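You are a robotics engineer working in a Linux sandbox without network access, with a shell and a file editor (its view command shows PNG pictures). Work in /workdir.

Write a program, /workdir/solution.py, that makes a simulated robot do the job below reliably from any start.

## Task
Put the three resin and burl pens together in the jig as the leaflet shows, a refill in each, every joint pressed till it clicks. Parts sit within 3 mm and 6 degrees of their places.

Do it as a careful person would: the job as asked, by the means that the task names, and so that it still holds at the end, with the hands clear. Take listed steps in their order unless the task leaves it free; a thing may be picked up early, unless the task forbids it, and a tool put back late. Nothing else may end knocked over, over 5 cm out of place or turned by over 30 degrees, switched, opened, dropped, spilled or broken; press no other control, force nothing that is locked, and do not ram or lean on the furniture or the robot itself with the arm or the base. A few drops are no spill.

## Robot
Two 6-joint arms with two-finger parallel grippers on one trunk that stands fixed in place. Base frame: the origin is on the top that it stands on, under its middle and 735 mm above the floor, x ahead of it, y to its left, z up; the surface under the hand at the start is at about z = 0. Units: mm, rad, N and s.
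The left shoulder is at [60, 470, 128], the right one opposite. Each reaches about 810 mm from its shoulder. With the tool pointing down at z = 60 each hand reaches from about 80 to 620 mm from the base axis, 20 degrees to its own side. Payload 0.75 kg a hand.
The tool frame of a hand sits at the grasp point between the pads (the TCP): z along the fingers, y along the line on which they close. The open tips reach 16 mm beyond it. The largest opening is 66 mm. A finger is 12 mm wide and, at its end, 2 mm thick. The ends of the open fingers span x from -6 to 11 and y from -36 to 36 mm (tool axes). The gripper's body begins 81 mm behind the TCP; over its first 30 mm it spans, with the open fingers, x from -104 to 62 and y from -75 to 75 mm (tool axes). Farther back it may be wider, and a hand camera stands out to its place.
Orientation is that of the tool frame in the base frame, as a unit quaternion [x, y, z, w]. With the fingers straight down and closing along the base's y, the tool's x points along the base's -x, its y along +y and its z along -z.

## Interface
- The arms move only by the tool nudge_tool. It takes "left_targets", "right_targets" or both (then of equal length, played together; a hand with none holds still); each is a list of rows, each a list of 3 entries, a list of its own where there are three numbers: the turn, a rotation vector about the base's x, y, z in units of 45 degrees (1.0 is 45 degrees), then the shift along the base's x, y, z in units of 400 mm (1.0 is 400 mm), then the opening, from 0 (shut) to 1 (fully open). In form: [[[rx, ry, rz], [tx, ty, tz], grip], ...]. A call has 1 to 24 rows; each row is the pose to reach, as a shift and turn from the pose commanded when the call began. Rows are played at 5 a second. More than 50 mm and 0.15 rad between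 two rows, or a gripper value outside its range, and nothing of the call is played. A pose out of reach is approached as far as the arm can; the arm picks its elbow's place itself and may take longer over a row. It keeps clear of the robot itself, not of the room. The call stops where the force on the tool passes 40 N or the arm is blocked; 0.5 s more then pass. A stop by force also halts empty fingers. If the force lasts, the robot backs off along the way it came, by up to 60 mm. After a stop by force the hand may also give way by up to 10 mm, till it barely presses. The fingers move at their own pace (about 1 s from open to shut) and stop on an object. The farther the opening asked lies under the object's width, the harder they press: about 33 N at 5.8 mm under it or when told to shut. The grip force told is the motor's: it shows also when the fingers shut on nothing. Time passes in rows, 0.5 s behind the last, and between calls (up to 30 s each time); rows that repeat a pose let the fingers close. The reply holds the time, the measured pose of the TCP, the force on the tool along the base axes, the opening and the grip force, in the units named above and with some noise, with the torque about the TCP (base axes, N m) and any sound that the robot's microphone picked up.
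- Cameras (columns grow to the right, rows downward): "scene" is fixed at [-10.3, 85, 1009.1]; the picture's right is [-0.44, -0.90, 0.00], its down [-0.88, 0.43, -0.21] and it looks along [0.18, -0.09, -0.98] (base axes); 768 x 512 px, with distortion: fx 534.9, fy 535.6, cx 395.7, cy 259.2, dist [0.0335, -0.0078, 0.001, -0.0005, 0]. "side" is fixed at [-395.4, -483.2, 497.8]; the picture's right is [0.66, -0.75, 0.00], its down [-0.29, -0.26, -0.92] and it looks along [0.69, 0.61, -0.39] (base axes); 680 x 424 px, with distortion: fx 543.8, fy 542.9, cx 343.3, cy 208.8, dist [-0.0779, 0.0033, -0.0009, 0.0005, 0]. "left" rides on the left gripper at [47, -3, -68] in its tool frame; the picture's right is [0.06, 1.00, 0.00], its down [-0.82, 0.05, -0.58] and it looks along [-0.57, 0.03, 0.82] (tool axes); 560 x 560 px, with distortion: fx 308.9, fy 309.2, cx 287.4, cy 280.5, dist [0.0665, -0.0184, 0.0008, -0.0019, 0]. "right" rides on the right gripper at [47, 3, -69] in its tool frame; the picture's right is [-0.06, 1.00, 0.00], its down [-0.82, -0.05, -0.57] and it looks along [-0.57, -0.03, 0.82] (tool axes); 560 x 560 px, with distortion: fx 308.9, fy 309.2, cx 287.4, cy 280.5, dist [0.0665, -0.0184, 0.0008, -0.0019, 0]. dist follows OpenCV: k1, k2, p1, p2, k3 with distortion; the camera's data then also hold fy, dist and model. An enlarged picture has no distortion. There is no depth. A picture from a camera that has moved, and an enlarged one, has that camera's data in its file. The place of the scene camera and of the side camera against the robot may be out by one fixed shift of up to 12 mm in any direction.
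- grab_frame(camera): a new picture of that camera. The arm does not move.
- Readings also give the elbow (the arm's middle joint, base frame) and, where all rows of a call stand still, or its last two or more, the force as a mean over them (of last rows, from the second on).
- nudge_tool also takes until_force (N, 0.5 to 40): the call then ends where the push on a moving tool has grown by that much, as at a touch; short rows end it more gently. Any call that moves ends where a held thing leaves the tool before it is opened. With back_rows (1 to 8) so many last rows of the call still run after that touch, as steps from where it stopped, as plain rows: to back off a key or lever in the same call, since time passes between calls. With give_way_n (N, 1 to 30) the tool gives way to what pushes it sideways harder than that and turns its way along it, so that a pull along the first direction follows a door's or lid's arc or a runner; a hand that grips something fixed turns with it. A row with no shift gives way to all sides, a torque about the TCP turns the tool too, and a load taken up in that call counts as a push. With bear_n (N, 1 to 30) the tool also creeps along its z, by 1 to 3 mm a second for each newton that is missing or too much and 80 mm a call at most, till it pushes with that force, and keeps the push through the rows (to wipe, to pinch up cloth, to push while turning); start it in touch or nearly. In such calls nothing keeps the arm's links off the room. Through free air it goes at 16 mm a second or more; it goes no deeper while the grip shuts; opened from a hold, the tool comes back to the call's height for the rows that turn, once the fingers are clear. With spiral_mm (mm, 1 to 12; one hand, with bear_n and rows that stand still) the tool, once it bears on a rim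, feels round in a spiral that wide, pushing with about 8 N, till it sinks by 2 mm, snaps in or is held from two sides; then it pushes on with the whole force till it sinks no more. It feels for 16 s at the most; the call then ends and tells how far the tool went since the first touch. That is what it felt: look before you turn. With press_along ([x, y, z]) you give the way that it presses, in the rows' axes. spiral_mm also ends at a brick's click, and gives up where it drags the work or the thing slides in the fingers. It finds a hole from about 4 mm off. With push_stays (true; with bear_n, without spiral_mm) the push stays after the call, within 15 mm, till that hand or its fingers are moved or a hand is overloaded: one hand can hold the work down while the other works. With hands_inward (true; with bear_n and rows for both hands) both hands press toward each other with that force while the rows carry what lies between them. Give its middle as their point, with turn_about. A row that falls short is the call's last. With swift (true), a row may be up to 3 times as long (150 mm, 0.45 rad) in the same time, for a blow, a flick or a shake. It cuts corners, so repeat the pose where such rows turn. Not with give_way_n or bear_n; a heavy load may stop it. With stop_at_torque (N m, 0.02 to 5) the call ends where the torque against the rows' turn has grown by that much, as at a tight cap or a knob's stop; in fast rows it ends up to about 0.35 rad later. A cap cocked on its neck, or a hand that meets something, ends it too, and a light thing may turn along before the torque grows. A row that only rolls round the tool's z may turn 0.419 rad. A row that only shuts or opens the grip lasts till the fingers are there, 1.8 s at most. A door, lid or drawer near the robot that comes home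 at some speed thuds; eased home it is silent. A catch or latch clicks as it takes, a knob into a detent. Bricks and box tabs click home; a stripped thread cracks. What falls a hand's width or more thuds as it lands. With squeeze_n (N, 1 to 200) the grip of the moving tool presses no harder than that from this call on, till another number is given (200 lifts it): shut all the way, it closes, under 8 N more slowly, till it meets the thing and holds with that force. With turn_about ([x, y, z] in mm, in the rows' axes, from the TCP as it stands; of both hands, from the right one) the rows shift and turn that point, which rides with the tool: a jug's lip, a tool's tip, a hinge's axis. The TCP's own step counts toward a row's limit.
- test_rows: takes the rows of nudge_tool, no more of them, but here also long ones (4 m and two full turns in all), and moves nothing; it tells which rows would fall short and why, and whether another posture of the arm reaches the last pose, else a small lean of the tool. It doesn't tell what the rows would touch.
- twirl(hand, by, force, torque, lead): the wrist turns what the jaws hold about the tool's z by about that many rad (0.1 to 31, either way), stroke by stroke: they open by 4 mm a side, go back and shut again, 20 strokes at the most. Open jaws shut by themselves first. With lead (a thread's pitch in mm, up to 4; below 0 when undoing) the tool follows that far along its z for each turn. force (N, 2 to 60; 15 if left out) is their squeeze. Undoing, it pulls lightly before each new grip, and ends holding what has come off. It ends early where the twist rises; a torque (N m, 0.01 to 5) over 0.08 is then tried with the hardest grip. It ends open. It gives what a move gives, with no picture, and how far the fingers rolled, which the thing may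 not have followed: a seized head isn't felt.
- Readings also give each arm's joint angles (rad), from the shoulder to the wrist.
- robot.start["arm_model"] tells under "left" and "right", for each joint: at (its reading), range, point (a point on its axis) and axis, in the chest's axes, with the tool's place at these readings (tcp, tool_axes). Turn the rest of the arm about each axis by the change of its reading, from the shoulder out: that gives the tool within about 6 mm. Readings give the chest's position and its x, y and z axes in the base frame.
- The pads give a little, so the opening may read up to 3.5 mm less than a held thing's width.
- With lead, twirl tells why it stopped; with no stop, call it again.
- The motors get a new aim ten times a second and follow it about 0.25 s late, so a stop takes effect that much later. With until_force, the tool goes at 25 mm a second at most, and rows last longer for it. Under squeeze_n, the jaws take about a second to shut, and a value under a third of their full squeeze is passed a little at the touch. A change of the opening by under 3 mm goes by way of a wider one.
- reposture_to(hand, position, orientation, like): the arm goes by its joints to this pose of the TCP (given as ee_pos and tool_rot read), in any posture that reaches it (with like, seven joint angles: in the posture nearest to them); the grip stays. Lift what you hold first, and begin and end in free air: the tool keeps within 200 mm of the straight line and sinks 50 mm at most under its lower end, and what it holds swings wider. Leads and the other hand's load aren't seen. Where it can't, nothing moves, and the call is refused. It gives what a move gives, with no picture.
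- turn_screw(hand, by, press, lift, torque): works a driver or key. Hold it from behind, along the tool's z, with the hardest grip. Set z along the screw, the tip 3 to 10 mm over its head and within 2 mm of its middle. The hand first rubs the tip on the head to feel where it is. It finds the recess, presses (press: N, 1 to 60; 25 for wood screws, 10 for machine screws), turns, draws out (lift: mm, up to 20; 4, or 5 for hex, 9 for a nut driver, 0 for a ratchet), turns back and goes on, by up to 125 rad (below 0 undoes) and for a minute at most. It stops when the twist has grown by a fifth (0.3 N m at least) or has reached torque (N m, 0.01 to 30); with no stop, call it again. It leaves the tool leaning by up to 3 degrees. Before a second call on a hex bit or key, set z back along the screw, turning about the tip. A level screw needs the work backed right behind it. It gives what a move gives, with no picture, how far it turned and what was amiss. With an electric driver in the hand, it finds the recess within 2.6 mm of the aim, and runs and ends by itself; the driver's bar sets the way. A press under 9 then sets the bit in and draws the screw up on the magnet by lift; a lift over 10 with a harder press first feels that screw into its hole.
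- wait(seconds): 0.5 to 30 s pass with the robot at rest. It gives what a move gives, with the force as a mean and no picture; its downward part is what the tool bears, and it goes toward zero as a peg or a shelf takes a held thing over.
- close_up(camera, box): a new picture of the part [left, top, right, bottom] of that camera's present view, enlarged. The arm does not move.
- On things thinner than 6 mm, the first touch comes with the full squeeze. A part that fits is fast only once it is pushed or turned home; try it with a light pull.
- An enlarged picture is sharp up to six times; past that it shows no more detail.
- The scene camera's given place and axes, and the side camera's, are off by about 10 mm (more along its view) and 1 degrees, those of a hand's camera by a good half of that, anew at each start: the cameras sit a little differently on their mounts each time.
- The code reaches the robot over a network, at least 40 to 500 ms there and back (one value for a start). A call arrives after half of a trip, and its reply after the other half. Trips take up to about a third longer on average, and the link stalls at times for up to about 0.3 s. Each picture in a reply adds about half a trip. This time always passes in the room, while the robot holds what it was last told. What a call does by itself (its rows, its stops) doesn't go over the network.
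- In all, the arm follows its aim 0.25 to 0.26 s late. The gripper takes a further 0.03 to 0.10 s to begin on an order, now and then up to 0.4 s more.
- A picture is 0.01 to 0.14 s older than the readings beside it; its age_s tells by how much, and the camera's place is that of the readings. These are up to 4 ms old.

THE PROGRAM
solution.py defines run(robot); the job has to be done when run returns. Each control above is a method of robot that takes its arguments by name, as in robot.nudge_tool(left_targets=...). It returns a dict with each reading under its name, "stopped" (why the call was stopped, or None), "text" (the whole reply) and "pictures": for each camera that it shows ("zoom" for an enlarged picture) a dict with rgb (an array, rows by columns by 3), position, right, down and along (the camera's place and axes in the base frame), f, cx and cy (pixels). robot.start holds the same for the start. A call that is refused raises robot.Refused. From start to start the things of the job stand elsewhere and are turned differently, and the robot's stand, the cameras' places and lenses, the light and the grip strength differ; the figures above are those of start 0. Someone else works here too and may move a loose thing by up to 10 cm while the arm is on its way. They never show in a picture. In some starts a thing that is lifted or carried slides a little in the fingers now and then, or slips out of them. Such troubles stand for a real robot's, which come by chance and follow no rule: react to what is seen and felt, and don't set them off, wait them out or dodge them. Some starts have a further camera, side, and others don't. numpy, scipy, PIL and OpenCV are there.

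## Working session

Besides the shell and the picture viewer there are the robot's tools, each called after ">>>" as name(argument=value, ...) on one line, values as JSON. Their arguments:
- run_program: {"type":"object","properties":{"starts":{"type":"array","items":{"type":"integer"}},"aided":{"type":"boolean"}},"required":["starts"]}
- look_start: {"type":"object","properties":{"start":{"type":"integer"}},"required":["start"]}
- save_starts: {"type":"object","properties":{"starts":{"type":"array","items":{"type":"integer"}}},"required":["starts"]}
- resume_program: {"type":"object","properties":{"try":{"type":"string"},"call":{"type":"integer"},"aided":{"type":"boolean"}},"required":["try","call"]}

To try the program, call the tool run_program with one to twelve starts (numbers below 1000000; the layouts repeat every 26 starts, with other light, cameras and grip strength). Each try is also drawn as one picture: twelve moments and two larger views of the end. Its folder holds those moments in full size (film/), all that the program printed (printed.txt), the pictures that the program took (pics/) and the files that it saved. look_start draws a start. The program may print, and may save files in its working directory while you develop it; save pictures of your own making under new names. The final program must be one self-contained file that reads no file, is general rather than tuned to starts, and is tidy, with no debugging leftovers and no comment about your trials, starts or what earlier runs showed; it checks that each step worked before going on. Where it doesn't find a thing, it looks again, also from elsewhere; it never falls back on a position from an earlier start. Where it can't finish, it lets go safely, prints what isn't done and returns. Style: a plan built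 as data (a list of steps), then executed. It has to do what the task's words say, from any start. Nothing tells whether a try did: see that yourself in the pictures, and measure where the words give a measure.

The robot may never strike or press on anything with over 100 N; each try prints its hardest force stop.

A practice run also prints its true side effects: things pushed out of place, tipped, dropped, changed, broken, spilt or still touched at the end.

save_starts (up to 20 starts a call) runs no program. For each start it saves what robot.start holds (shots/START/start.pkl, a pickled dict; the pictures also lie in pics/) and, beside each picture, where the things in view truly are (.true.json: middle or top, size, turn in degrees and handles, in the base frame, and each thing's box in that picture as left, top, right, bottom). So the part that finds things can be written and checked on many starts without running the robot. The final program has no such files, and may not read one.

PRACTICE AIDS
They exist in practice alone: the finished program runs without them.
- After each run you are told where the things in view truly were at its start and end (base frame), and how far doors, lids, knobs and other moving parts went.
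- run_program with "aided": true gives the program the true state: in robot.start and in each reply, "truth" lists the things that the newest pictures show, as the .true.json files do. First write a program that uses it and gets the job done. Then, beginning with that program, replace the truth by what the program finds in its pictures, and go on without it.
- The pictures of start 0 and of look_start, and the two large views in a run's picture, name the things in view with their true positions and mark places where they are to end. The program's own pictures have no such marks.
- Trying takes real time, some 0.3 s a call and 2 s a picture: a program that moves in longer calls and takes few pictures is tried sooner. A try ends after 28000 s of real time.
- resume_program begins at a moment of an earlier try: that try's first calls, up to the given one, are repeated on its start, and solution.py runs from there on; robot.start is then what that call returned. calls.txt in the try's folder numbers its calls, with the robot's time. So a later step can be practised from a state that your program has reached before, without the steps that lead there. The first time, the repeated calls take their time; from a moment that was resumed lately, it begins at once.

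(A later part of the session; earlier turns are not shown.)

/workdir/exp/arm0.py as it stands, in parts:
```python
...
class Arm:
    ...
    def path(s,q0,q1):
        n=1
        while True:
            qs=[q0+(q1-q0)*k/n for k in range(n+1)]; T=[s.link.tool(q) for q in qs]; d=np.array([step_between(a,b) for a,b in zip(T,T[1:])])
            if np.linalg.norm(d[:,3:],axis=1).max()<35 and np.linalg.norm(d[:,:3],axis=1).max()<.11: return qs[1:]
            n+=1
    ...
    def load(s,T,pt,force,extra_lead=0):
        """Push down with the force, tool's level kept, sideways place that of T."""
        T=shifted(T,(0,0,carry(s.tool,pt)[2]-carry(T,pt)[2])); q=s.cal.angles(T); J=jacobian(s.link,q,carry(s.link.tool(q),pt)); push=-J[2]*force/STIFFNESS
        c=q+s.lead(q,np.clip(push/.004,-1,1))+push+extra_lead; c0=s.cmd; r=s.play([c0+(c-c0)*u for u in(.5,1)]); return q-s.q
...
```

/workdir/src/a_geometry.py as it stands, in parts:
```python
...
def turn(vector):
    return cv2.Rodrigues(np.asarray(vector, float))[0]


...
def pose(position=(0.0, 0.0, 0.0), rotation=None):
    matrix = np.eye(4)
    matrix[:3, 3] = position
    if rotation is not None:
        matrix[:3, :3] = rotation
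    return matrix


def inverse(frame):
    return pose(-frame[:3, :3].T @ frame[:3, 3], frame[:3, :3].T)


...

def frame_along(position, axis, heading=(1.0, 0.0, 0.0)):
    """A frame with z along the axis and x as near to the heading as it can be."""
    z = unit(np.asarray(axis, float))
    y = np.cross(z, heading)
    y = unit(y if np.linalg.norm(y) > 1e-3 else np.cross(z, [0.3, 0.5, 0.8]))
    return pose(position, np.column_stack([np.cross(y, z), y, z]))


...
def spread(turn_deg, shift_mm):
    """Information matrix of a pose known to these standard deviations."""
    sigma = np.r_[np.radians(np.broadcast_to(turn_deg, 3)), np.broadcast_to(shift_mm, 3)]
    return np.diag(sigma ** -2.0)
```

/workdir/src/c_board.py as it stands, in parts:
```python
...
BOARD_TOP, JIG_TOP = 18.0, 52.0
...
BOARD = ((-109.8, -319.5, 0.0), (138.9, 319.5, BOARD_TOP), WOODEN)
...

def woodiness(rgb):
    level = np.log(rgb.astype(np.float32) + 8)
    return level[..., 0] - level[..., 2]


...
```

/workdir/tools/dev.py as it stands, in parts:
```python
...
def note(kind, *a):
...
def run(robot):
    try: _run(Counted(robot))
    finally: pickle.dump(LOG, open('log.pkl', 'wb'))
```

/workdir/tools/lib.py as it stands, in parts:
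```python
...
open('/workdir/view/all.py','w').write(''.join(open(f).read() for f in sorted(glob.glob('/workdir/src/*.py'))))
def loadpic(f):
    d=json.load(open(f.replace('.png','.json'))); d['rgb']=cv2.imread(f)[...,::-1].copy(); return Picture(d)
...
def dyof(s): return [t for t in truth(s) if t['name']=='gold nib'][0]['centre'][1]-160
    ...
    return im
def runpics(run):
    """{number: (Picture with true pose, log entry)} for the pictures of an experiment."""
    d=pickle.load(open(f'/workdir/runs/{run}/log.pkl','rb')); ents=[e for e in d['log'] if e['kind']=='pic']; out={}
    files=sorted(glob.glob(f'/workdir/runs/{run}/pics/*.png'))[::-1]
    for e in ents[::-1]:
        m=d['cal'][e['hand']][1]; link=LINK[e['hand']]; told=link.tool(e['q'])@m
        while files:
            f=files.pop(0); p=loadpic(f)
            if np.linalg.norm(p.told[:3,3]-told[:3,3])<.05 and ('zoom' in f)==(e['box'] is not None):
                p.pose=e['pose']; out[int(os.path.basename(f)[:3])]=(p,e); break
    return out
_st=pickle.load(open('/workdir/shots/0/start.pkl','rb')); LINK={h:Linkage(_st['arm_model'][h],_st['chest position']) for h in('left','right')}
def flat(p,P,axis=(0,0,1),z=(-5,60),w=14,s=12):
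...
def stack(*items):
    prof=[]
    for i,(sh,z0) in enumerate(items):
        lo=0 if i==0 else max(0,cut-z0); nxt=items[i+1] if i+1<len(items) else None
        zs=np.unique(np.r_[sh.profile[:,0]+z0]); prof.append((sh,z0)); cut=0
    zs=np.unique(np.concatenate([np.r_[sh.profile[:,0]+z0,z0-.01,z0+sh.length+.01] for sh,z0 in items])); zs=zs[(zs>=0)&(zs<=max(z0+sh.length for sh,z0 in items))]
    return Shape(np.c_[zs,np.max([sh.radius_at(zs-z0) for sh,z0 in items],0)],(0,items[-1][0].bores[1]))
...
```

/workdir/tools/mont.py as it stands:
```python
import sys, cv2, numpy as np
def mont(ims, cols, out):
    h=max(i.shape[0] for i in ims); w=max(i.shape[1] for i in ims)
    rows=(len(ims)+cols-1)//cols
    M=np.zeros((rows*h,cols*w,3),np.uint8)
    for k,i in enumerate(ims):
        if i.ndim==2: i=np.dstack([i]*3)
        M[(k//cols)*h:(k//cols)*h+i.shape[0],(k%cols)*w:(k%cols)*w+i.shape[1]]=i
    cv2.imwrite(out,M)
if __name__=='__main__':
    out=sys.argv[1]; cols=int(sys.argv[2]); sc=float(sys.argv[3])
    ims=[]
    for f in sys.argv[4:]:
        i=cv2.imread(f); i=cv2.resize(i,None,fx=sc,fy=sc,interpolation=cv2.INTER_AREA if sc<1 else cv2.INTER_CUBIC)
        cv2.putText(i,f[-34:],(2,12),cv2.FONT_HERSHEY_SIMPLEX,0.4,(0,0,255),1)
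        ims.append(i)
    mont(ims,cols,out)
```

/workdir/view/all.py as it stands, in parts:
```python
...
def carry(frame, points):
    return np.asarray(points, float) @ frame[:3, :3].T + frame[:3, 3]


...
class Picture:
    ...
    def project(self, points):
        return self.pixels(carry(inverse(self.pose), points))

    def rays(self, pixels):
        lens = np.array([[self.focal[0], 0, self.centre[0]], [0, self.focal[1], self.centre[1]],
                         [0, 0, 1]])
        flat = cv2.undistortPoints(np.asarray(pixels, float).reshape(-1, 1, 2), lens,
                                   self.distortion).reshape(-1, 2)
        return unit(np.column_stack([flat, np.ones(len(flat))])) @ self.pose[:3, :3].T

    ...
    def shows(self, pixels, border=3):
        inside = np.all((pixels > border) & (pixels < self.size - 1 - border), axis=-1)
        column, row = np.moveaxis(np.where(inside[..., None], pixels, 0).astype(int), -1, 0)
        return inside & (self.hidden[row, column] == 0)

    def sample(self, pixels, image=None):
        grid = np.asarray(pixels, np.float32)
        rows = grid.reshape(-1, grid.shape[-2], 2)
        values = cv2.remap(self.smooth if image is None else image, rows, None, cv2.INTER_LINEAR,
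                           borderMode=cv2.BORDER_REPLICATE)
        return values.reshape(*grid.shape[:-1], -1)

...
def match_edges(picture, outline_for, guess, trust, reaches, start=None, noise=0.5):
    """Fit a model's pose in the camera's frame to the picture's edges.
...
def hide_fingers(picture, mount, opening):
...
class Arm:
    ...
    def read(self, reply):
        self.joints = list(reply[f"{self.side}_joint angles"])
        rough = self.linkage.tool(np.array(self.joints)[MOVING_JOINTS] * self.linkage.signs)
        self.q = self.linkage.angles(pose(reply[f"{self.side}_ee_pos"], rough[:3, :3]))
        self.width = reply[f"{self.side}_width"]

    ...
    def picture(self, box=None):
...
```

>>> run_program(starts=[3,5,6,24], aided=true)

```text
start 3: the program ran to its end; ended at 40 s after 20 calls; force stops 0; side effects: none; picture: runs/017_start3/film.png
truly, at the start (base frame, mm): gold nib middle [217.0, 185.0, 41.0], turned -90.0 degrees; ink refill middle [362.0, -136.0, 71.0], turned -90.0 degrees; silver nib middle [217.0, 237.0, 41.0], turned -90.0 degrees; ink refill middle [364.0, -188.0, 71.0], turned -90.0 degrees; black nib middle [217.0, 289.0, 41.0], turned -90.0 degrees; ink refill middle [364.0, -239.0, 71.0], turned -90.0 degrees; long teal barrel middle [362.0, -45.0, 47.0], turned 9.0 degrees; gold band middle [363.0, 289.0, 38.0], turned -90.0 degrees; short teal barrel middle [220.0, -317.0, 7.0], turned -12.0 degrees; gold clip cap middle [215.0, -187.0, 46.0], turned -90.0 degrees; long red barrel middle [417.0, 189.0, 47.0], turned 124.0 degrees; silver band middle [363.0, 185.0, 38.0], turned -90.0 degrees; short red barrel middle [152.0, -209.0, 21.0], turned -82.0 degrees; silver clip cap middle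 [215.0, -239.0, 46.0], turned -90.0 degrees; long purple barrel middle [297.0, 375.0, 7.0], turned 0.0 degrees; black band middle [363.0, 237.0, 38.0], turned -90.0 degrees
truly, at the end (base frame, mm): gold nib middle [217.0, 185.0, 41.0], turned -90.0 degrees; ink refill middle [362.0, -136.0, 71.0], turned -90.0 degrees; silver nib middle [217.0, 237.0, 41.0], turned -90.0 degrees; ink refill middle [364.0, -188.0, 71.0], turned -90.0 degrees; black nib middle [217.0, 289.0, 41.0], turned -90.0 degrees; ink refill middle [364.0, -239.0, 71.0], turned -90.0 degrees; long teal barrel middle [362.0, -45.0, 47.0], turned 9.0 degrees; gold band middle [363.0, 289.0, 38.0], turned -90.0 degrees; short teal barrel middle [220.0, -317.0, 7.0], turned -12.0 degrees; gold clip cap middle [215.0, -187.0, 46.0], turned -90.0 degrees; long red barrel middle [417.0, 189.0, 47.0], turned 124.0 degrees; silver band middle [363.0, 185.0, 38.0], turned -90.0 degrees; short red barrel middle [152.0, -209.0, 21.0], turned -82.0 degrees; silver clip cap middle [215.0, -239.0, 46.0], turned -90.0 degrees; long purple barrel middle [297.0, 375.0, 7.0], turned 0.0 degrees; black band middle [363.0, 237.0, 38.0], turned -90.0 degrees
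   fingers left 0.5304347826086957
   fingers right 0.9819819819819819
[300.2 531.3 368.8] 0.4491100000000001
[ 300.2 -531.3  368.8] 0.4491100000000001
[275.6   6.5   0. ] 0.0087003116303649
   look 7 right 203/261 [ 0.6 -1.2 -2.9] [  7.1 -10.4  -1.5]
   look 10 right 299/341 [ 0.   0.1 -0. ] [-2.  -0.5  0.3]
[ 300.2 -531.3  368.8] 0.4491100000000001
   look 15 left 387/420 [ 1.1 -5.2 -2.1] [ 16.1 -29.6   8. ]
   look 18 left 298/316 [ 0.5 -0.3  0.2] [-3.6 -2.4  3.1]
[300.2 531.3 368.8] 0.4491100000000001

start 5: the program crashed; ended at 12 s after 5 calls; force stops 0; side effects: none; picture: runs/017_start5/film.png
truly, at the start (base frame, mm): gold nib middle [217.0, 185.0, 41.0], turned -90.0 degrees; ink refill middle [363.0, -136.0, 71.0], turned -90.0 degrees; silver nib middle [217.0, 237.0, 41.0], turned -90.0 degrees; ink refill middle [364.0, -188.0, 71.0], turned -90.0 degrees; black nib middle [217.0, 289.0, 41.0], turned -90.0 degrees; ink refill middle [364.0, -239.0, 71.0], turned -90.0 degrees; long teal barrel middle [459.0, 297.0, 7.0], turned -89.0 degrees; gold band middle [363.0, 289.0, 38.0], turned -90.0 degrees; short teal barrel middle [408.0, -177.0, 39.0], turned 75.0 degrees; gold clip cap middle [215.0, -187.0, 46.0], turned -90.0 degrees; long red barrel middle [371.0, 58.0, 47.0], turned 34.0 degrees; silver band middle [363.0, 185.0, 38.0], turned -90.0 degrees; short red barrel middle [157.0, -262.0, 7.0], turned 84.0 degrees; silver clip cap middle [215.0, -239.0, 46.0], turned -90.0 degrees; long purple barrel middle [186.0, -84.0, 47.0], turned -171.0 degrees; black band middle [363.0, 237.0, 38.0], turned -90.0 degrees
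truly, at the end (base frame, mm): gold nib middle [217.0, 185.0, 41.0], turned -90.0 degrees; ink refill middle [363.0, -136.0, 71.0], turned -90.0 degrees; silver nib middle [217.0, 237.0, 41.0], turned -90.0 degrees; ink refill middle [364.0, -188.0, 71.0], turned -90.0 degrees; black nib middle [217.0, 289.0, 41.0], turned -90.0 degrees; ink refill middle [364.0, -239.0, 71.0], turned -90.0 degrees; long teal barrel middle [459.0, 297.0, 7.0], turned -89.0 degrees; gold band middle [363.0, 289.0, 38.0], turned -90.0 degrees; short teal barrel middle [408.0, -177.0, 39.0], turned 75.0 degrees; gold clip cap middle [215.0, -187.0, 46.0], turned -90.0 degrees; long red barrel middle [371.0, 58.0, 47.0], turned 34.0 degrees; silver band middle [363.0, 185.0, 38.0], turned -90.0 degrees; short red barrel middle [157.0, -262.0, 7.0], turned 84.0 degrees; silver clip cap middle [215.0, -239.0, 46.0], turned -90.0 degrees; long purple barrel middle [186.0, -84.0, 47.0], turned -171.0 degrees; black band middle [363.0, 237.0, 38.0], turned -90.0 degrees
   fingers left 0.9827586206896551
   fingers right 0.991304347826087
[300.3 531.4 368.8] 0.4491100000000001
[ 300.2 -531.3  368.9] 0.4491100000000001
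Traceback (most recent call last):
  File "solution.py", line 880, in run
    try: _run(Counted(robot))
         ~~~~^^^^^^^^^^^^^^^^
  File "solution.py", line 806, in run
    p=Picture(robot.grab_frame(camera='scene')['pictures']['scene']); b=find_board(p); print(b[:3,3],b[1,0]); LOG.append(dict(kind='scene',pose=p.pose,board=b))
                                                                                             ~^^^^^^
TypeError: 'NoneType' object is not subscriptable

start 6: the program ran to its end; ended at 39 s after 22 calls; force stops 0; side effects: none; picture: runs/017_start6/film.png
truly, at the start (base frame, mm): gold nib middle [217.0, 85.0, 41.0], turned -90.0 degrees; ink refill middle [363.0, -236.0, 71.0], turned -90.0 degrees; silver nib middle [217.0, 137.0, 41.0], turned -90.0 degrees; ink refill middle [364.0, -288.0, 71.0], turned -90.0 degrees; black nib middle [217.0, 189.0, 41.0], turned -90.0 degrees; ink refill middle [364.0, -339.0, 71.0], turned -90.0 degrees; long teal barrel middle [478.0, 221.0, 7.0], turned 127.0 degrees; gold band middle [363.0, 189.0, 38.0], turned -90.0 degrees; short teal barrel middle [255.0, -278.0, 39.0], turned -167.0 degrees; gold clip cap middle [215.0, -287.0, 46.0], turned -90.0 degrees; long red barrel middle [312.0, 98.0, 47.0], turned 4.0 degrees; silver band middle [363.0, 85.0, 38.0], turned -90.0 degrees; short red barrel middle [388.0, -17.0, 39.0], turned 158.0 degrees; silver clip cap middle [215.0, -339.0, 46.0], turned -90.0 degrees; long purple barrel middle [167.0, 245.0, 29.0], turned -120.0 degrees; black band middle [363.0, 137.0, 38.0], turned -90.0 degrees
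truly, at the end (base frame, mm): gold nib middle [217.0, 85.0, 41.0], turned -90.0 degrees; ink refill middle [363.0, -236.0, 71.0], turned -90.0 degrees; silver nib middle [217.0, 137.0, 41.0], turned -90.0 degrees; ink refill middle [364.0, -288.0, 71.0], turned -90.0 degrees; black nib middle [217.0, 189.0, 41.0], turned -90.0 degrees; ink refill middle [364.0, -339.0, 71.0], turned -90.0 degrees; long teal barrel middle [478.0, 221.0, 7.0], turned 127.0 degrees; gold band middle [363.0, 189.0, 38.0], turned -90.0 degrees; short teal barrel middle [255.0, -278.0, 39.0], turned -167.0 degrees; gold clip cap middle [215.0, -287.0, 46.0], turned -90.0 degrees; long red barrel middle [312.0, 98.0, 47.0], turned 4.0 degrees; silver band middle [363.0, 85.0, 38.0], turned -90.0 degrees; short red barrel middle [388.0, -17.0, 39.0], turned 158.0 degrees; silver clip cap middle [215.0, -339.0, 46.0], turned -90.0 degrees; long purple barrel middle [167.0, 245.0, 29.0], turned -120.0 degrees; black band middle [363.0, 137.0, 38.0], turned -90.0 degrees
   fingers left 1.0
   fingers right 0.9827586206896551
[300.2 531.3 368.8] 0.4491100000000001
[ 300.2 -531.3  368.9] 0.4491100000000001
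[305.1 -88.3   0. ] 0.0011123378191262275
   look 8 right 164/174 [-0.9  1.9  1.7] [-14.  -11.   -1.9]
   look 10 right 316/334 [ 0.1  0.2 -0. ] [ 0.2 -4.8 -2.4]
[ 300.2 -531.3  368.9] 0.4491100000000001
   look 15 left 399/420 [ 0.3 -2.2 -1. ] [-13.4 -19.1   2.9]
   look 19 left 318/327 [ 0.1  0.  -0. ] [-2.6  0.  -0.1]
[300.2 531.3 368.8] 0.4491100000000001

start 24: the program ran to its end; ended at 43 s after 22 calls; force stops 0; side effects: none; picture: runs/017_start24/film.png
truly, at the start (base frame, mm): gold nib middle [217.0, -115.0, 41.0], turned -90.0 degrees; ink refill middle [363.0, -436.0, 71.0], turned -90.0 degrees; silver nib middle [217.0, -63.0, 41.0], turned -90.0 degrees; ink refill middle [364.0, -488.0, 71.0], turned -90.0 degrees; black nib middle [217.0, -11.0, 41.0], turned -90.0 degrees; ink refill middle [365.0, -539.0, 71.0], turned -90.0 degrees; long teal barrel middle [150.0, -316.0, 7.0], turned -92.0 degrees; gold band middle [363.0, -11.0, 38.0], turned -90.0 degrees; short teal barrel middle [280.0, -407.0, 39.0], turned 109.0 degrees; gold clip cap middle [215.0, -487.0, 46.0], turned -90.0 degrees; long red barrel middle [140.0, -66.0, 29.0], turned -10.0 degrees; silver band middle [363.0, -115.0, 38.0], turned -90.0 degrees; short red barrel middle [418.0, -314.0, 39.0], turned -64.0 degrees; silver clip cap middle [215.0, -539.0, 46.0], turned -90.0 degrees; long purple barrel middle [142.0, 10.0, 29.0], turned 85.0 degrees; black band middle [363.0, -63.0, 38.0], turned -90.0 degrees
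truly, at the end (base frame, mm): gold nib middle [217.0, -115.0, 41.0], turned -90.0 degrees; ink refill middle [363.0, -436.0, 71.0], turned -90.0 degrees; silver nib middle [217.0, -63.0, 41.0], turned -90.0 degrees; ink refill middle [364.0, -488.0, 71.0], turned -90.0 degrees; black nib middle [217.0, -11.0, 41.0], turned -90.0 degrees; ink refill middle [365.0, -539.0, 71.0], turned -90.0 degrees; long teal barrel middle [150.0, -316.0, 7.0], turned -92.0 degrees; gold band middle [363.0, -11.0, 38.0], turned -90.0 degrees; short teal barrel middle [280.0, -407.0, 39.0], turned 109.0 degrees; gold clip cap middle [215.0, -487.0, 46.0], turned -90.0 degrees; long red barrel middle [140.0, -66.0, 29.0], turned -10.0 degrees; silver band middle [363.0, -115.0, 38.0], turned -90.0 degrees; short red barrel middle [418.0, -314.0, 39.0], turned -64.0 degrees; silver clip cap middle [215.0, -539.0, 46.0], turned -90.0 degrees; long purple barrel middle [142.0, 10.0, 29.0], turned 85.0 degrees; black band middle [363.0, -63.0, 38.0], turned -90.0 degrees
   fingers left 0.9913793103448276
   fingers right 0.9913793103448276
[300.2 531.3 368.8] 0.4491100000000001
[ 300.3 -531.4  368.8] 0.4491100000000001
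[ 288.8 -294.8    0. ] 0.005690278994125912
   look 7 right 131/131 [1.8 1.9 2. ] [  1.9 -20.1  -1.7]
   look 9 right 353/364 [-0.   0.5 -0.2] [11.9 -6.1  1.8]
   look 14 right 369/380 [-0.1  0.1 -0. ] [-1.4 -0.3 -0.2]
[ 300.3 -531.4  368.8] 0.4491100000000001
   look 18 left 352/375 [1.7 0.7 0.7] [  7.4 -25.1  -0. ]
[300.2 531.3 368.8] 0.4491100000000001
```

```bash
cd /workdir; ls runs/017_start5/pics runs/017_start3/pics; python3 tools/mont.py view/m.png 2 0.85 runs/017_start5/pics/*scene.png runs/017_start3/pics/*scene.png runs/017_start6/pics/*scene.png runs/017_start24/pics/*scene.png
```

```text
runs/017_start3/pics:
000_left.json
000_left.png
000_right.json
000_right.png
000_scene.json
000_scene.png
000_side.json
000_side.png
007_scene.json
007_scene.png
009_right.json
009_right.png
010_zoom.json
010_zoom.png
013_right.json
013_right.png
014_zoom.json
014_zoom.png
015_zoom.json
015_zoom.png
020_left.json
020_left.png
021_zoom.json
021_zoom.png
023_left.json
023_left.png
024_zoom.json
024_zoom.png

runs/017_start5/pics:
000_left.json
000_left.png
000_right.json
000_right.png
000_scene.json
000_scene.png
000_side.json
000_side.png
007_scene.json
007_scene.png
```

View /workdir/view/m.png

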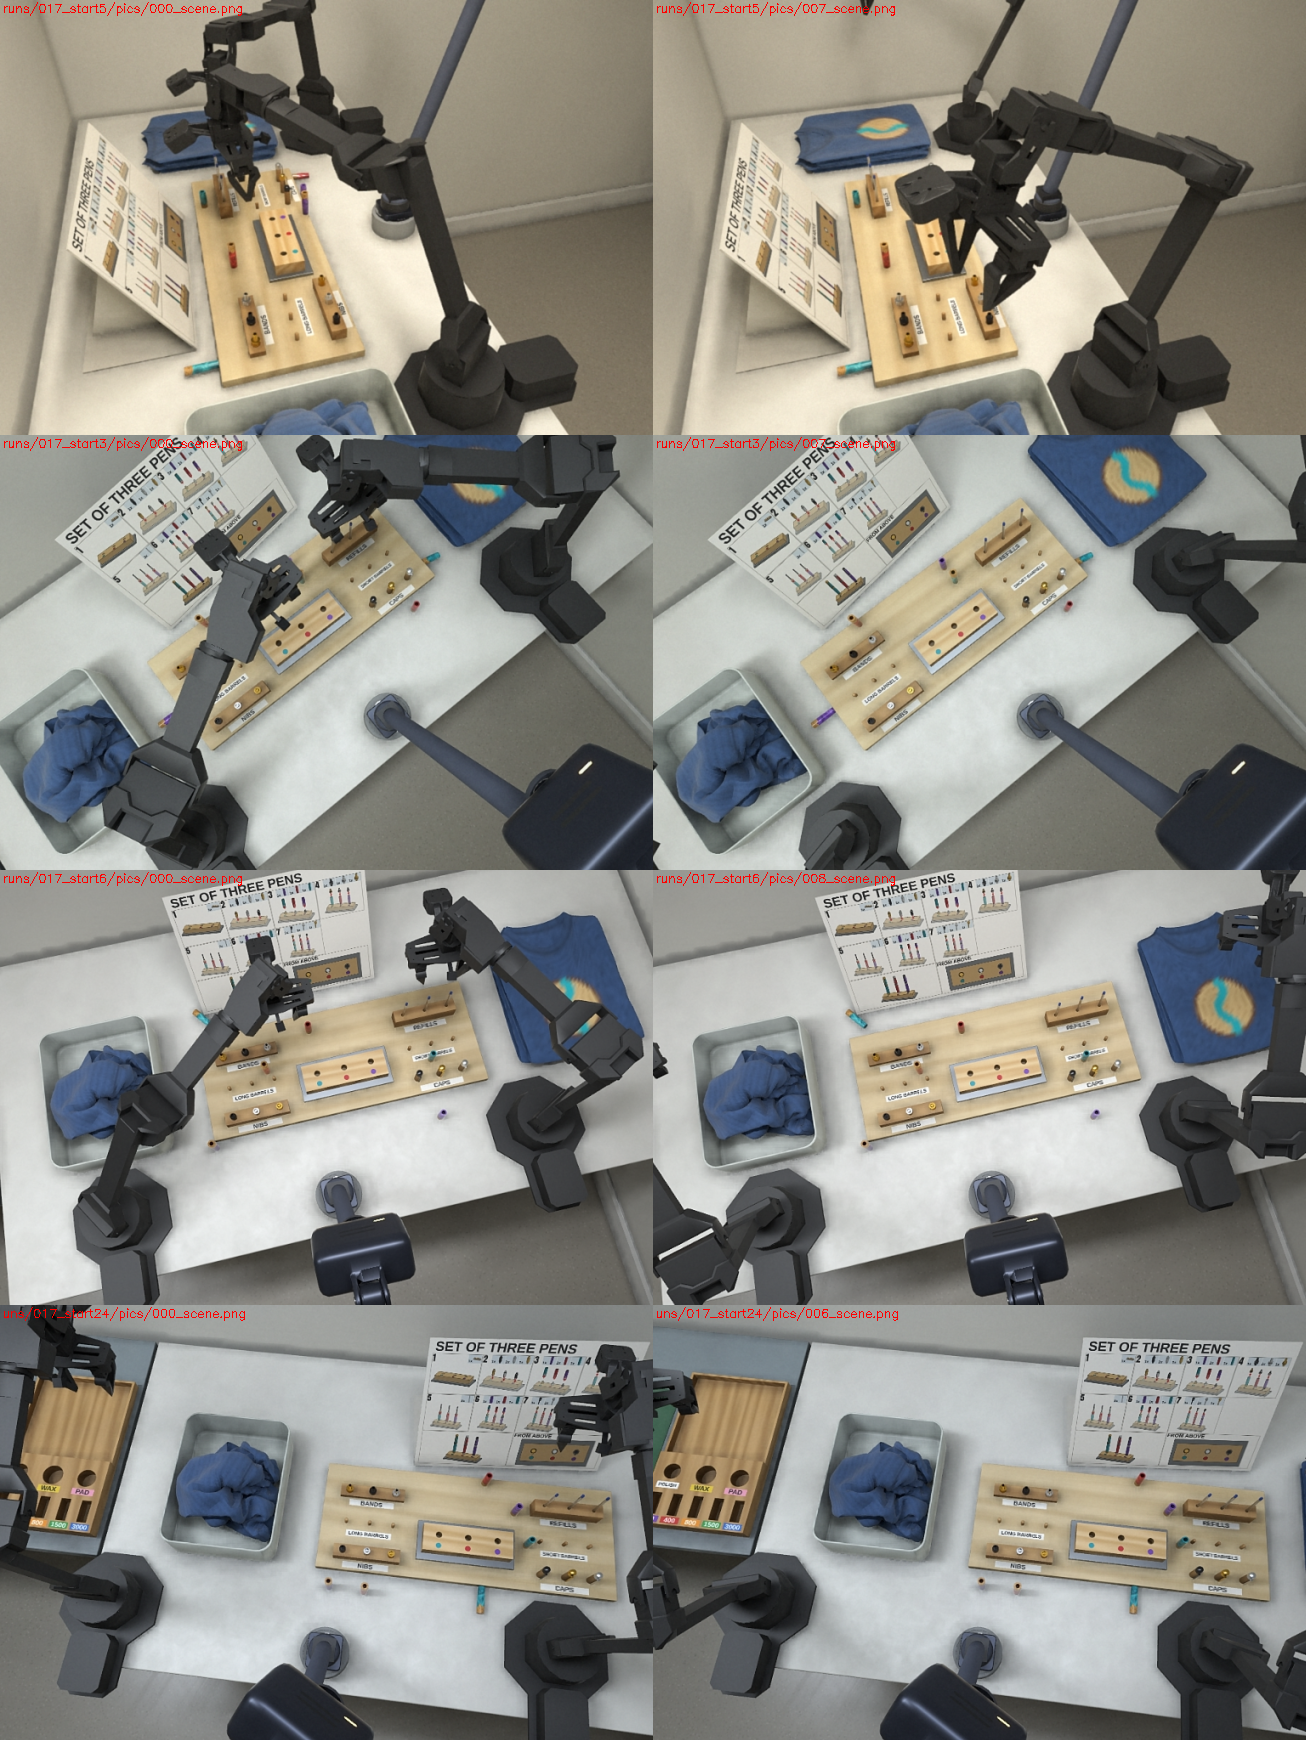

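```bash
cd /workdir; python3 - <<'E'
s=open('src/c_board.py').read()
a=s.index('def woodiness')
s=s[:a]+'''def peaks(score, count, apart):
    """(value, row, column) of the highest peaks of a map, at least `apart` cells from each other."""
    score, found = score.astype(np.float32), []
    for _ in range(count):
        _, value, _, (column, row) = cv2.minMaxLoc(score)
        found.append((value, row, column))
        cv2.circle(score, (column, row), apart, -1e9, -1)
    return found


def find_board(picture):
    """Pose of the board in the base frame, or None.  Sets the picture's pose in the board's frame."""
    cell = 4.0
    x, y = np.meshgrid(np.arange(-200, 1000, cell), np.arange(-900, 900, cell), indexing="ij")
    picture.pose = picture.told
    pixels = picture.project(np.stack([x, y, np.full_like(x, BOARD_TOP)], -1))
    colour = picture.sample(pixels)
    warmth, shown = colour[..., 0] - colour[..., 2], picture.shows(pixels)
    plan = (np.clip(warmth - np.median(warmth[shown]), -5, 40) * shown).astype(np.float32)
    u, v = np.meshgrid(*[np.arange(-360, 361, cell)] * 2, indexing="ij")
    candidates = []
    for yaw in np.radians(np.arange(-60, 61, 3)):
        bx, by = u * math.cos(yaw) + v * math.sin(yaw), v * math.cos(yaw) - u * math.sin(yaw)
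        wood, rim = ((bx > BOARD[0][0] - margin) & (bx < BOARD[1][0] + margin)
                     & (np.abs(by) < BOARD[1][1] + margin) for margin in (0, 24))
        template = (wood / wood.sum() - (rim & ~wood) / (rim & ~wood).sum()).astype(np.float32)
        candidates += [(score, pose((x[i, j], y[i, j], 0), turn([0, 0, yaw])))
                       for score, i, j in peaks(cv2.filter2D(plan, -1, template), 3, 6)]
    candidates.sort(key=lambda candidate: -candidate[0])
    best = max((match_edges(picture, board_outline, inverse(picture.told) @ board,
                            spread((1, 1, 5), 20), (12, 8, 5, 3, 2, 2))
                for _, board in candidates[:8]), key=lambda match: match.found)
    note("board", best.found, best.expected)  # DEV
    if best.share < 0.4 or best.found < 120:
        return None
    picture.pose = inverse(best.pose)
    return level(picture.told @ best.pose)
'''
open('src/c_board.py','w').write(s)
s=open('src/a_geometry.py').read()
s=s.replace('''def frame_along(''','''def level(frame):
    """The frame put flat on the table."""
    return pose((*frame[:2, 3], 0), turn([0, 0, math.atan2(frame[1, 0], frame[0, 0])]))


def frame_along(''')
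open('src/a_geometry.py','w').write(s)
s=open('tools/lib.py').read()
s=s.replace("def loadpic(f):","NOTES=[]\ndef note(*a): NOTES.append(a)\ndef loadpic(f):")
open('tools/lib.py','w').write(s)
E
cat > tools/t1.py <<'E'
from lib import *
import time
out={}
for s in range(40):
    line=f'{s} dy {dyof(s):.0f}'
    for c in('scene','side'):
        p=loadpic(f'/workdir/shots/{s}/pics/000_{c}.png'); t=time.time(); b=find_board(p)
        line+=f' | {c} {NOTES[-1][1:]} '+('None' if b is None else f'{b[:2,3]-(290,dyof(s))} {np.degrees(b[1,0]):.1f}')
        if b is not None: out[s,c]=p.pose
    print(line,round(time.time()-t,1))
pickle.dump(out,open('/workdir/view/poses.pkl','wb'))
E
python3 tools/t1.py
```

```text
0 dy 25 | scene (687, 803) [11.95 -6.38] -0.0 | side (667, 818) [-2.32  2.24] 0.7 0.7
1 dy -175 | scene (696, 803) [-5.22  0.77] 0.6 | side (641, 810) [-15.27 -14.06] -0.7 0.7
2 dy -75 | scene (736, 803) [  0.75 -12.64] -0.6 | side (641, 819) [ -0.31 -10.39] -0.4 0.7
3 dy 25 | scene (434, 655) [-14.37 -18.57] 0.5 | side (545, 701) [-1.7   4.62] -0.1 0.6
4 dy -175 | scene (727, 820) [ -0.59 -12.94] -0.2 | side (593, 808) [ 6.04 -4.18] -0.7 0.7
5 dy 25 | scene (347, 652) [13.31 54.74] 0.2 | side (638, 813) [18.36 -7.  ] -0.4 0.7
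6 dy -75 | scene (694, 803) [ 15.15 -13.38] 0.0 | side (206, 806) None 0.6
7 dy 25 | scene (724, 814) [ 4.85 -7.02] -0.1 | side (694, 849) [ 8.51 -1.62] -0.6 0.6
8 dy -175 | scene (701, 803) [-5.88 17.06] 0.0 | side (519, 771) [-16.11   9.64] 0.1 0.5
9 dy -175 | scene (719, 814) [-15.64  -5.26] 0.4 | side (588, 807) [19.73  9.59] 0.3 0.5
10 dy -125 | scene (732, 820) [10.86  9.1 ] 0.7 | side (449, 636) [-7.    8.65] -0.3 0.5
11 dy 25 | scene (740, 814) [ -8.08 -14.34] 0.2 | side (573, 814) [-7.41 16.75] 0.0 0.5
12 dy 25 | scene (693, 814) [ 13.06 -11.56] -0.6 | side (698, 834) [6.94 1.55] 0.0 0.4
13 dy 25 | scene (532, 655) [-1.22 10.47] 0.3 | side (176, 781) None 0.4
14 dy -125 | scene (540, 612) [ 5.43 11.54] 0.4 | side (519, 763) [-28.12  21.94] 0.6 0.4
15 dy 25 | scene (689, 820) [-6.11  9.29] 0.0 | side (568, 817) [  7.03 -14.54] 1.0 0.4
16 dy 25 | scene (755, 803) [-12.57  13.19] 0.9 | side (652, 816) [-5.15  3.33] -0.1 0.4
17 dy 25 | scene (702, 825) [-6.22  9.9 ] -0.4 | side (679, 854) [7.88 8.27] -0.2 0.4
18 dy -225 | scene (529, 594) [-17.04 -15.66] -0.5 | side (541, 778) [ 10.1  -12.78] -0.0 0.4
19 dy -125 | scene (725, 820) [13.04 14.24] 0.3 | side (642, 814) [5.99 7.16] -0.1 0.4
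20 dy -275 | scene (575, 672) [20.48 14.74] 0.4 | side (156, 737) None 0.4
21 dy -125 | scene (717, 803) [ -4.27 -18.65] -0.2 | side (677, 848) [-14.65  -1.2 ] -0.3 0.4
22 dy -225 | scene (705, 803) [-26.57 -24.02] -0.3 | side (559, 776) [ 0.74 -9.52] 0.3 0.4
23 dy 25 | scene (393, 599) [-20.21 -11.54] -0.2 | side (541, 609) [-8.44  1.73] -0.2 0.4
24 dy -275 | scene (749, 820) [ -1.19 -19.78] 0.3 | side (558, 798) [-13.96  -7.64] -0.4 0.4
25 dy 25 | scene (686, 825) [-0.28 21.74] 0.1 | side (669, 820) [-7.55 -3.1 ] -0.3 0.4
26 dy 25 | scene (413, 612) [ -8.79 -13.68] 0.2 | side (624, 795) [-11.46   1.49] 0.3 0.4
27 dy -175 | scene (739, 820) [-5.13  6.56] 0.7 | side (645, 811) [-10.22  -4.2 ] -0.3 0.4
28 dy -75 | scene (719, 814) [-18.34  13.23] -0.7 | side (145, 623) None 0.4
29 dy 25 | scene (737, 803) [-14.83  -4.62] 0.3 | side (671, 817) [ 0.9 12.7] 0.1 0.4
30 dy -175 | scene (508, 583) [-23.37   1.02] -0.2 | side (173, 808) None 0.4
31 dy 25 | scene (756, 803) [ 5.36 13.24] 0.6 | side (619, 816) [7.28 7.74] -0.2 0.4
32 dy -75 | scene (543, 615) [  8.01 -19.38] -1.0 | side (132, 793) None 0.4
33 dy 25 | scene (635, 792) [ 2.02 -3.81] -0.6 | side (446, 580) [-21.63  11.86] -0.4 0.4
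34 dy -175 | scene (704, 820) [ 0.84 -7.08] -1.0 | side (682, 851) [-2.02  5.53] 0.2 0.4
35 dy -175 | scene (679, 773) [ 11.24 -16.45] -0.1 | side (73, 593) None 0.3
36 dy -125 | scene (699, 781) [  7.86 -13.09] 0.3 | side (637, 852) [ 0.24 -6.77] 0.3 0.4
37 dy 25 | scene (543, 666) [23.44  2.24] 0.7 | side (541, 810) [ 11.07 -21.69] 0.8 0.4
38 dy 25 | scene (482, 673) [-13.21   3.07] -0.5 | side (560, 715) [-6.57  1.44] -0.1 0.4
39 dy 25 | scene (765, 814) [-7.05 -0.02] -1.1 | side (587, 766) [7.31 1.9 ] 0.8 0.4
```

```bash
cd /workdir; python3 tools/mont.py view/m.png 4 0.7 runs/017_start3/pics/0{09,13}_right.png runs/017_start3/pics/02*_left.png $(ls runs/017_start6/pics/*{right,left}.png | grep -v 000_) runs/017_start3/pics/*zoom.png runs/017_start6/pics/*zoom.png | head; python3 -c "
import cv2; print(cv2.imread('/workdir/view/m.png').shape, cv2.imread('/workdir/runs/017_start3/pics/010_zoom.png').shape)"
```

```text
(1960, 1568, 3) (560, 560, 3)
```

View /workdir/view/m.png

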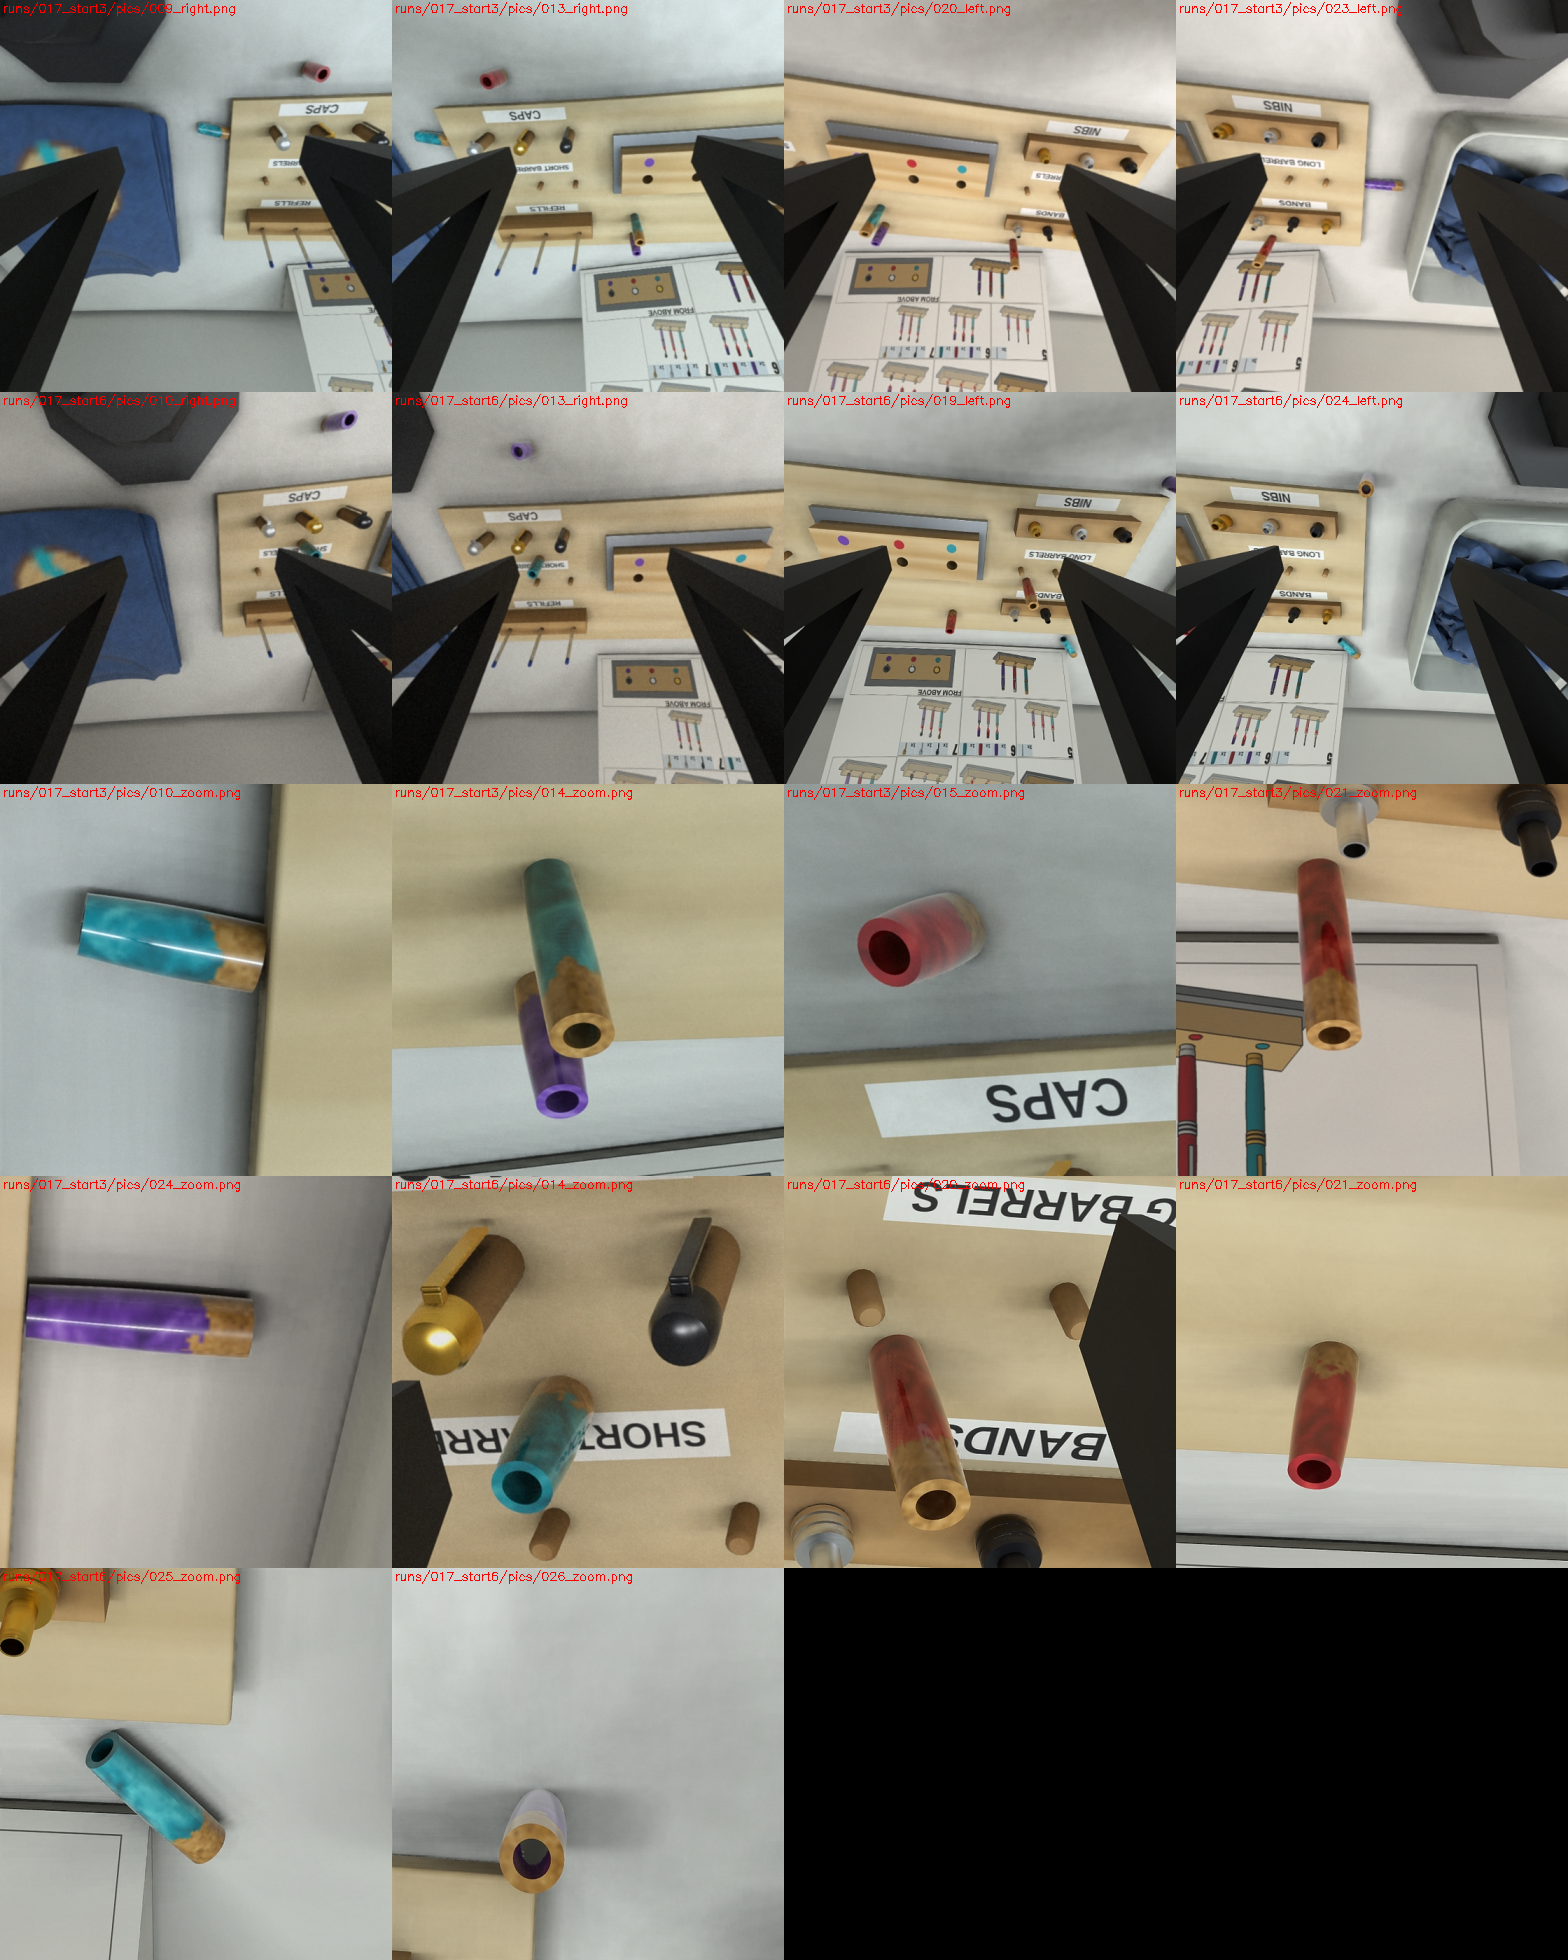

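```bash
cd /workdir; python3 - <<'E'
s=open('tools/lib.py').read()
a=s.index('def runpics'); b=s.index('_st=pickle')
s=s[:a]+'''def runpics(run):
    """[(Picture with true pose, log entry)] for the hand pictures of a run."""
    log=pickle.load(open(f'/workdir/runs/{run}/log.pkl','rb')); ents=[e for e in log if e['kind']=='pic']; out=[]
    files=[f for f in sorted(glob.glob(f'/workdir/runs/{run}/pics/*.json'),key=lambda f:int(os.path.basename(f).split('_')[0])) if 'true' not in f and not os.path.basename(f).startswith('000')]
    for e in ents:
        while files:
            f=files.pop(0); d=json.load(open(f))
            if np.linalg.norm(np.array(d['position'])-e['told'][:3,3])<.02 and ('zoom' in f)==(e['box'] is not None):
                p=loadpic(f[:-5]+'.png'); p.pose=e['pose']; p.file=f[:-5]+'.png'; hide_fingers(p,e['mount'],e['width']); out.append((p,e)); break
    return out
'''+s[b:]
open('tools/lib.py','w').write(s)
E
cat > tools/t2.py <<'E'
from lib import *
ims=[]
for run in('017_start6','017_start3','017_start24'):
    P=[p for p,e in runpics(run) if e['box'] is None]
    sc=loadpic(sorted(glob.glob(f'/workdir/runs/{run}/pics/*scene.png'))[-1]); find_board(sc)
    sift=cv2.SIFT_create(contrastThreshold=.02); X=[]
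    F=[sift.detectAndCompute(cv2.resize(p.rgb,None,fx=2,fy=2),None) for p in P]
    for i in range(len(P)-1):
        for m,n in cv2.BFMatcher().knnMatch(F[i][1],F[i+1][1],2):
            if m.distance<.75*n.distance:
                a=P[i].rays(np.array(F[i][0][m.queryIdx].pt)/2-.25)[0]; b=P[i+1].rays(np.array(F[i+1][0][m.trainIdx].pt)/2-.25)[0]; A=P[i].pose[:3,3]; B=P[i+1].pose[:3,3]
                t=np.linalg.lstsq(np.c_[a,-b],B-A,rcond=None)[0]
                if np.linalg.norm(A+a*t[0]-B-b*t[1])<2: X.append(A+a*t[0])
    X=np.array(X); X=X[(X[:,0]>165)&(X[:,2]>10)&(X[:,0]<400)]
    k=np.ones(len(X),bool)
    for thr in(20,8,4,2,2):
        c=np.linalg.lstsq(np.c_[np.ones(k.sum()),X[k,1:]],X[k,0],rcond=None)[0]; k=np.abs(np.c_[np.ones(len(X)),X[:,1:]]@c-X[:,0])<thr
    yaw=-math.atan(c[1]); le=math.atan(c[2]*math.cos(yaw)); print(run,k.sum(),len(X),c,np.degrees([yaw,le]))
    T=pose((c[0],0,0),turn([0,0,yaw])@turn([0,le,0]))
    for p in(sc,P[1] if '24' in run else P[2]):
        v,u=np.meshgrid(np.arange(320,-20,-.5),np.arange(350,-350,-.5),indexing='ij')
        im=p.sample(p.project(carry(T,np.stack([0*u,u,v],-1))),p.rgb)[...,::-1].copy()
        if p is not sc: im=im[260:]
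        if '6' in run: ims.append(im)
cv2.imwrite('/workdir/view/m.png',np.vstack(ims))
E
python3 tools/t2.py
```

```text
017_start6 112 141 [195.12   0.01   0.58] [-0.68 30.04]
017_start3 26 142 [184.89   0.01   0.49] [-0.73 26.06]
017_start24 97 119 [166.78  -0.08   0.58] [ 4.34 30.12]
```

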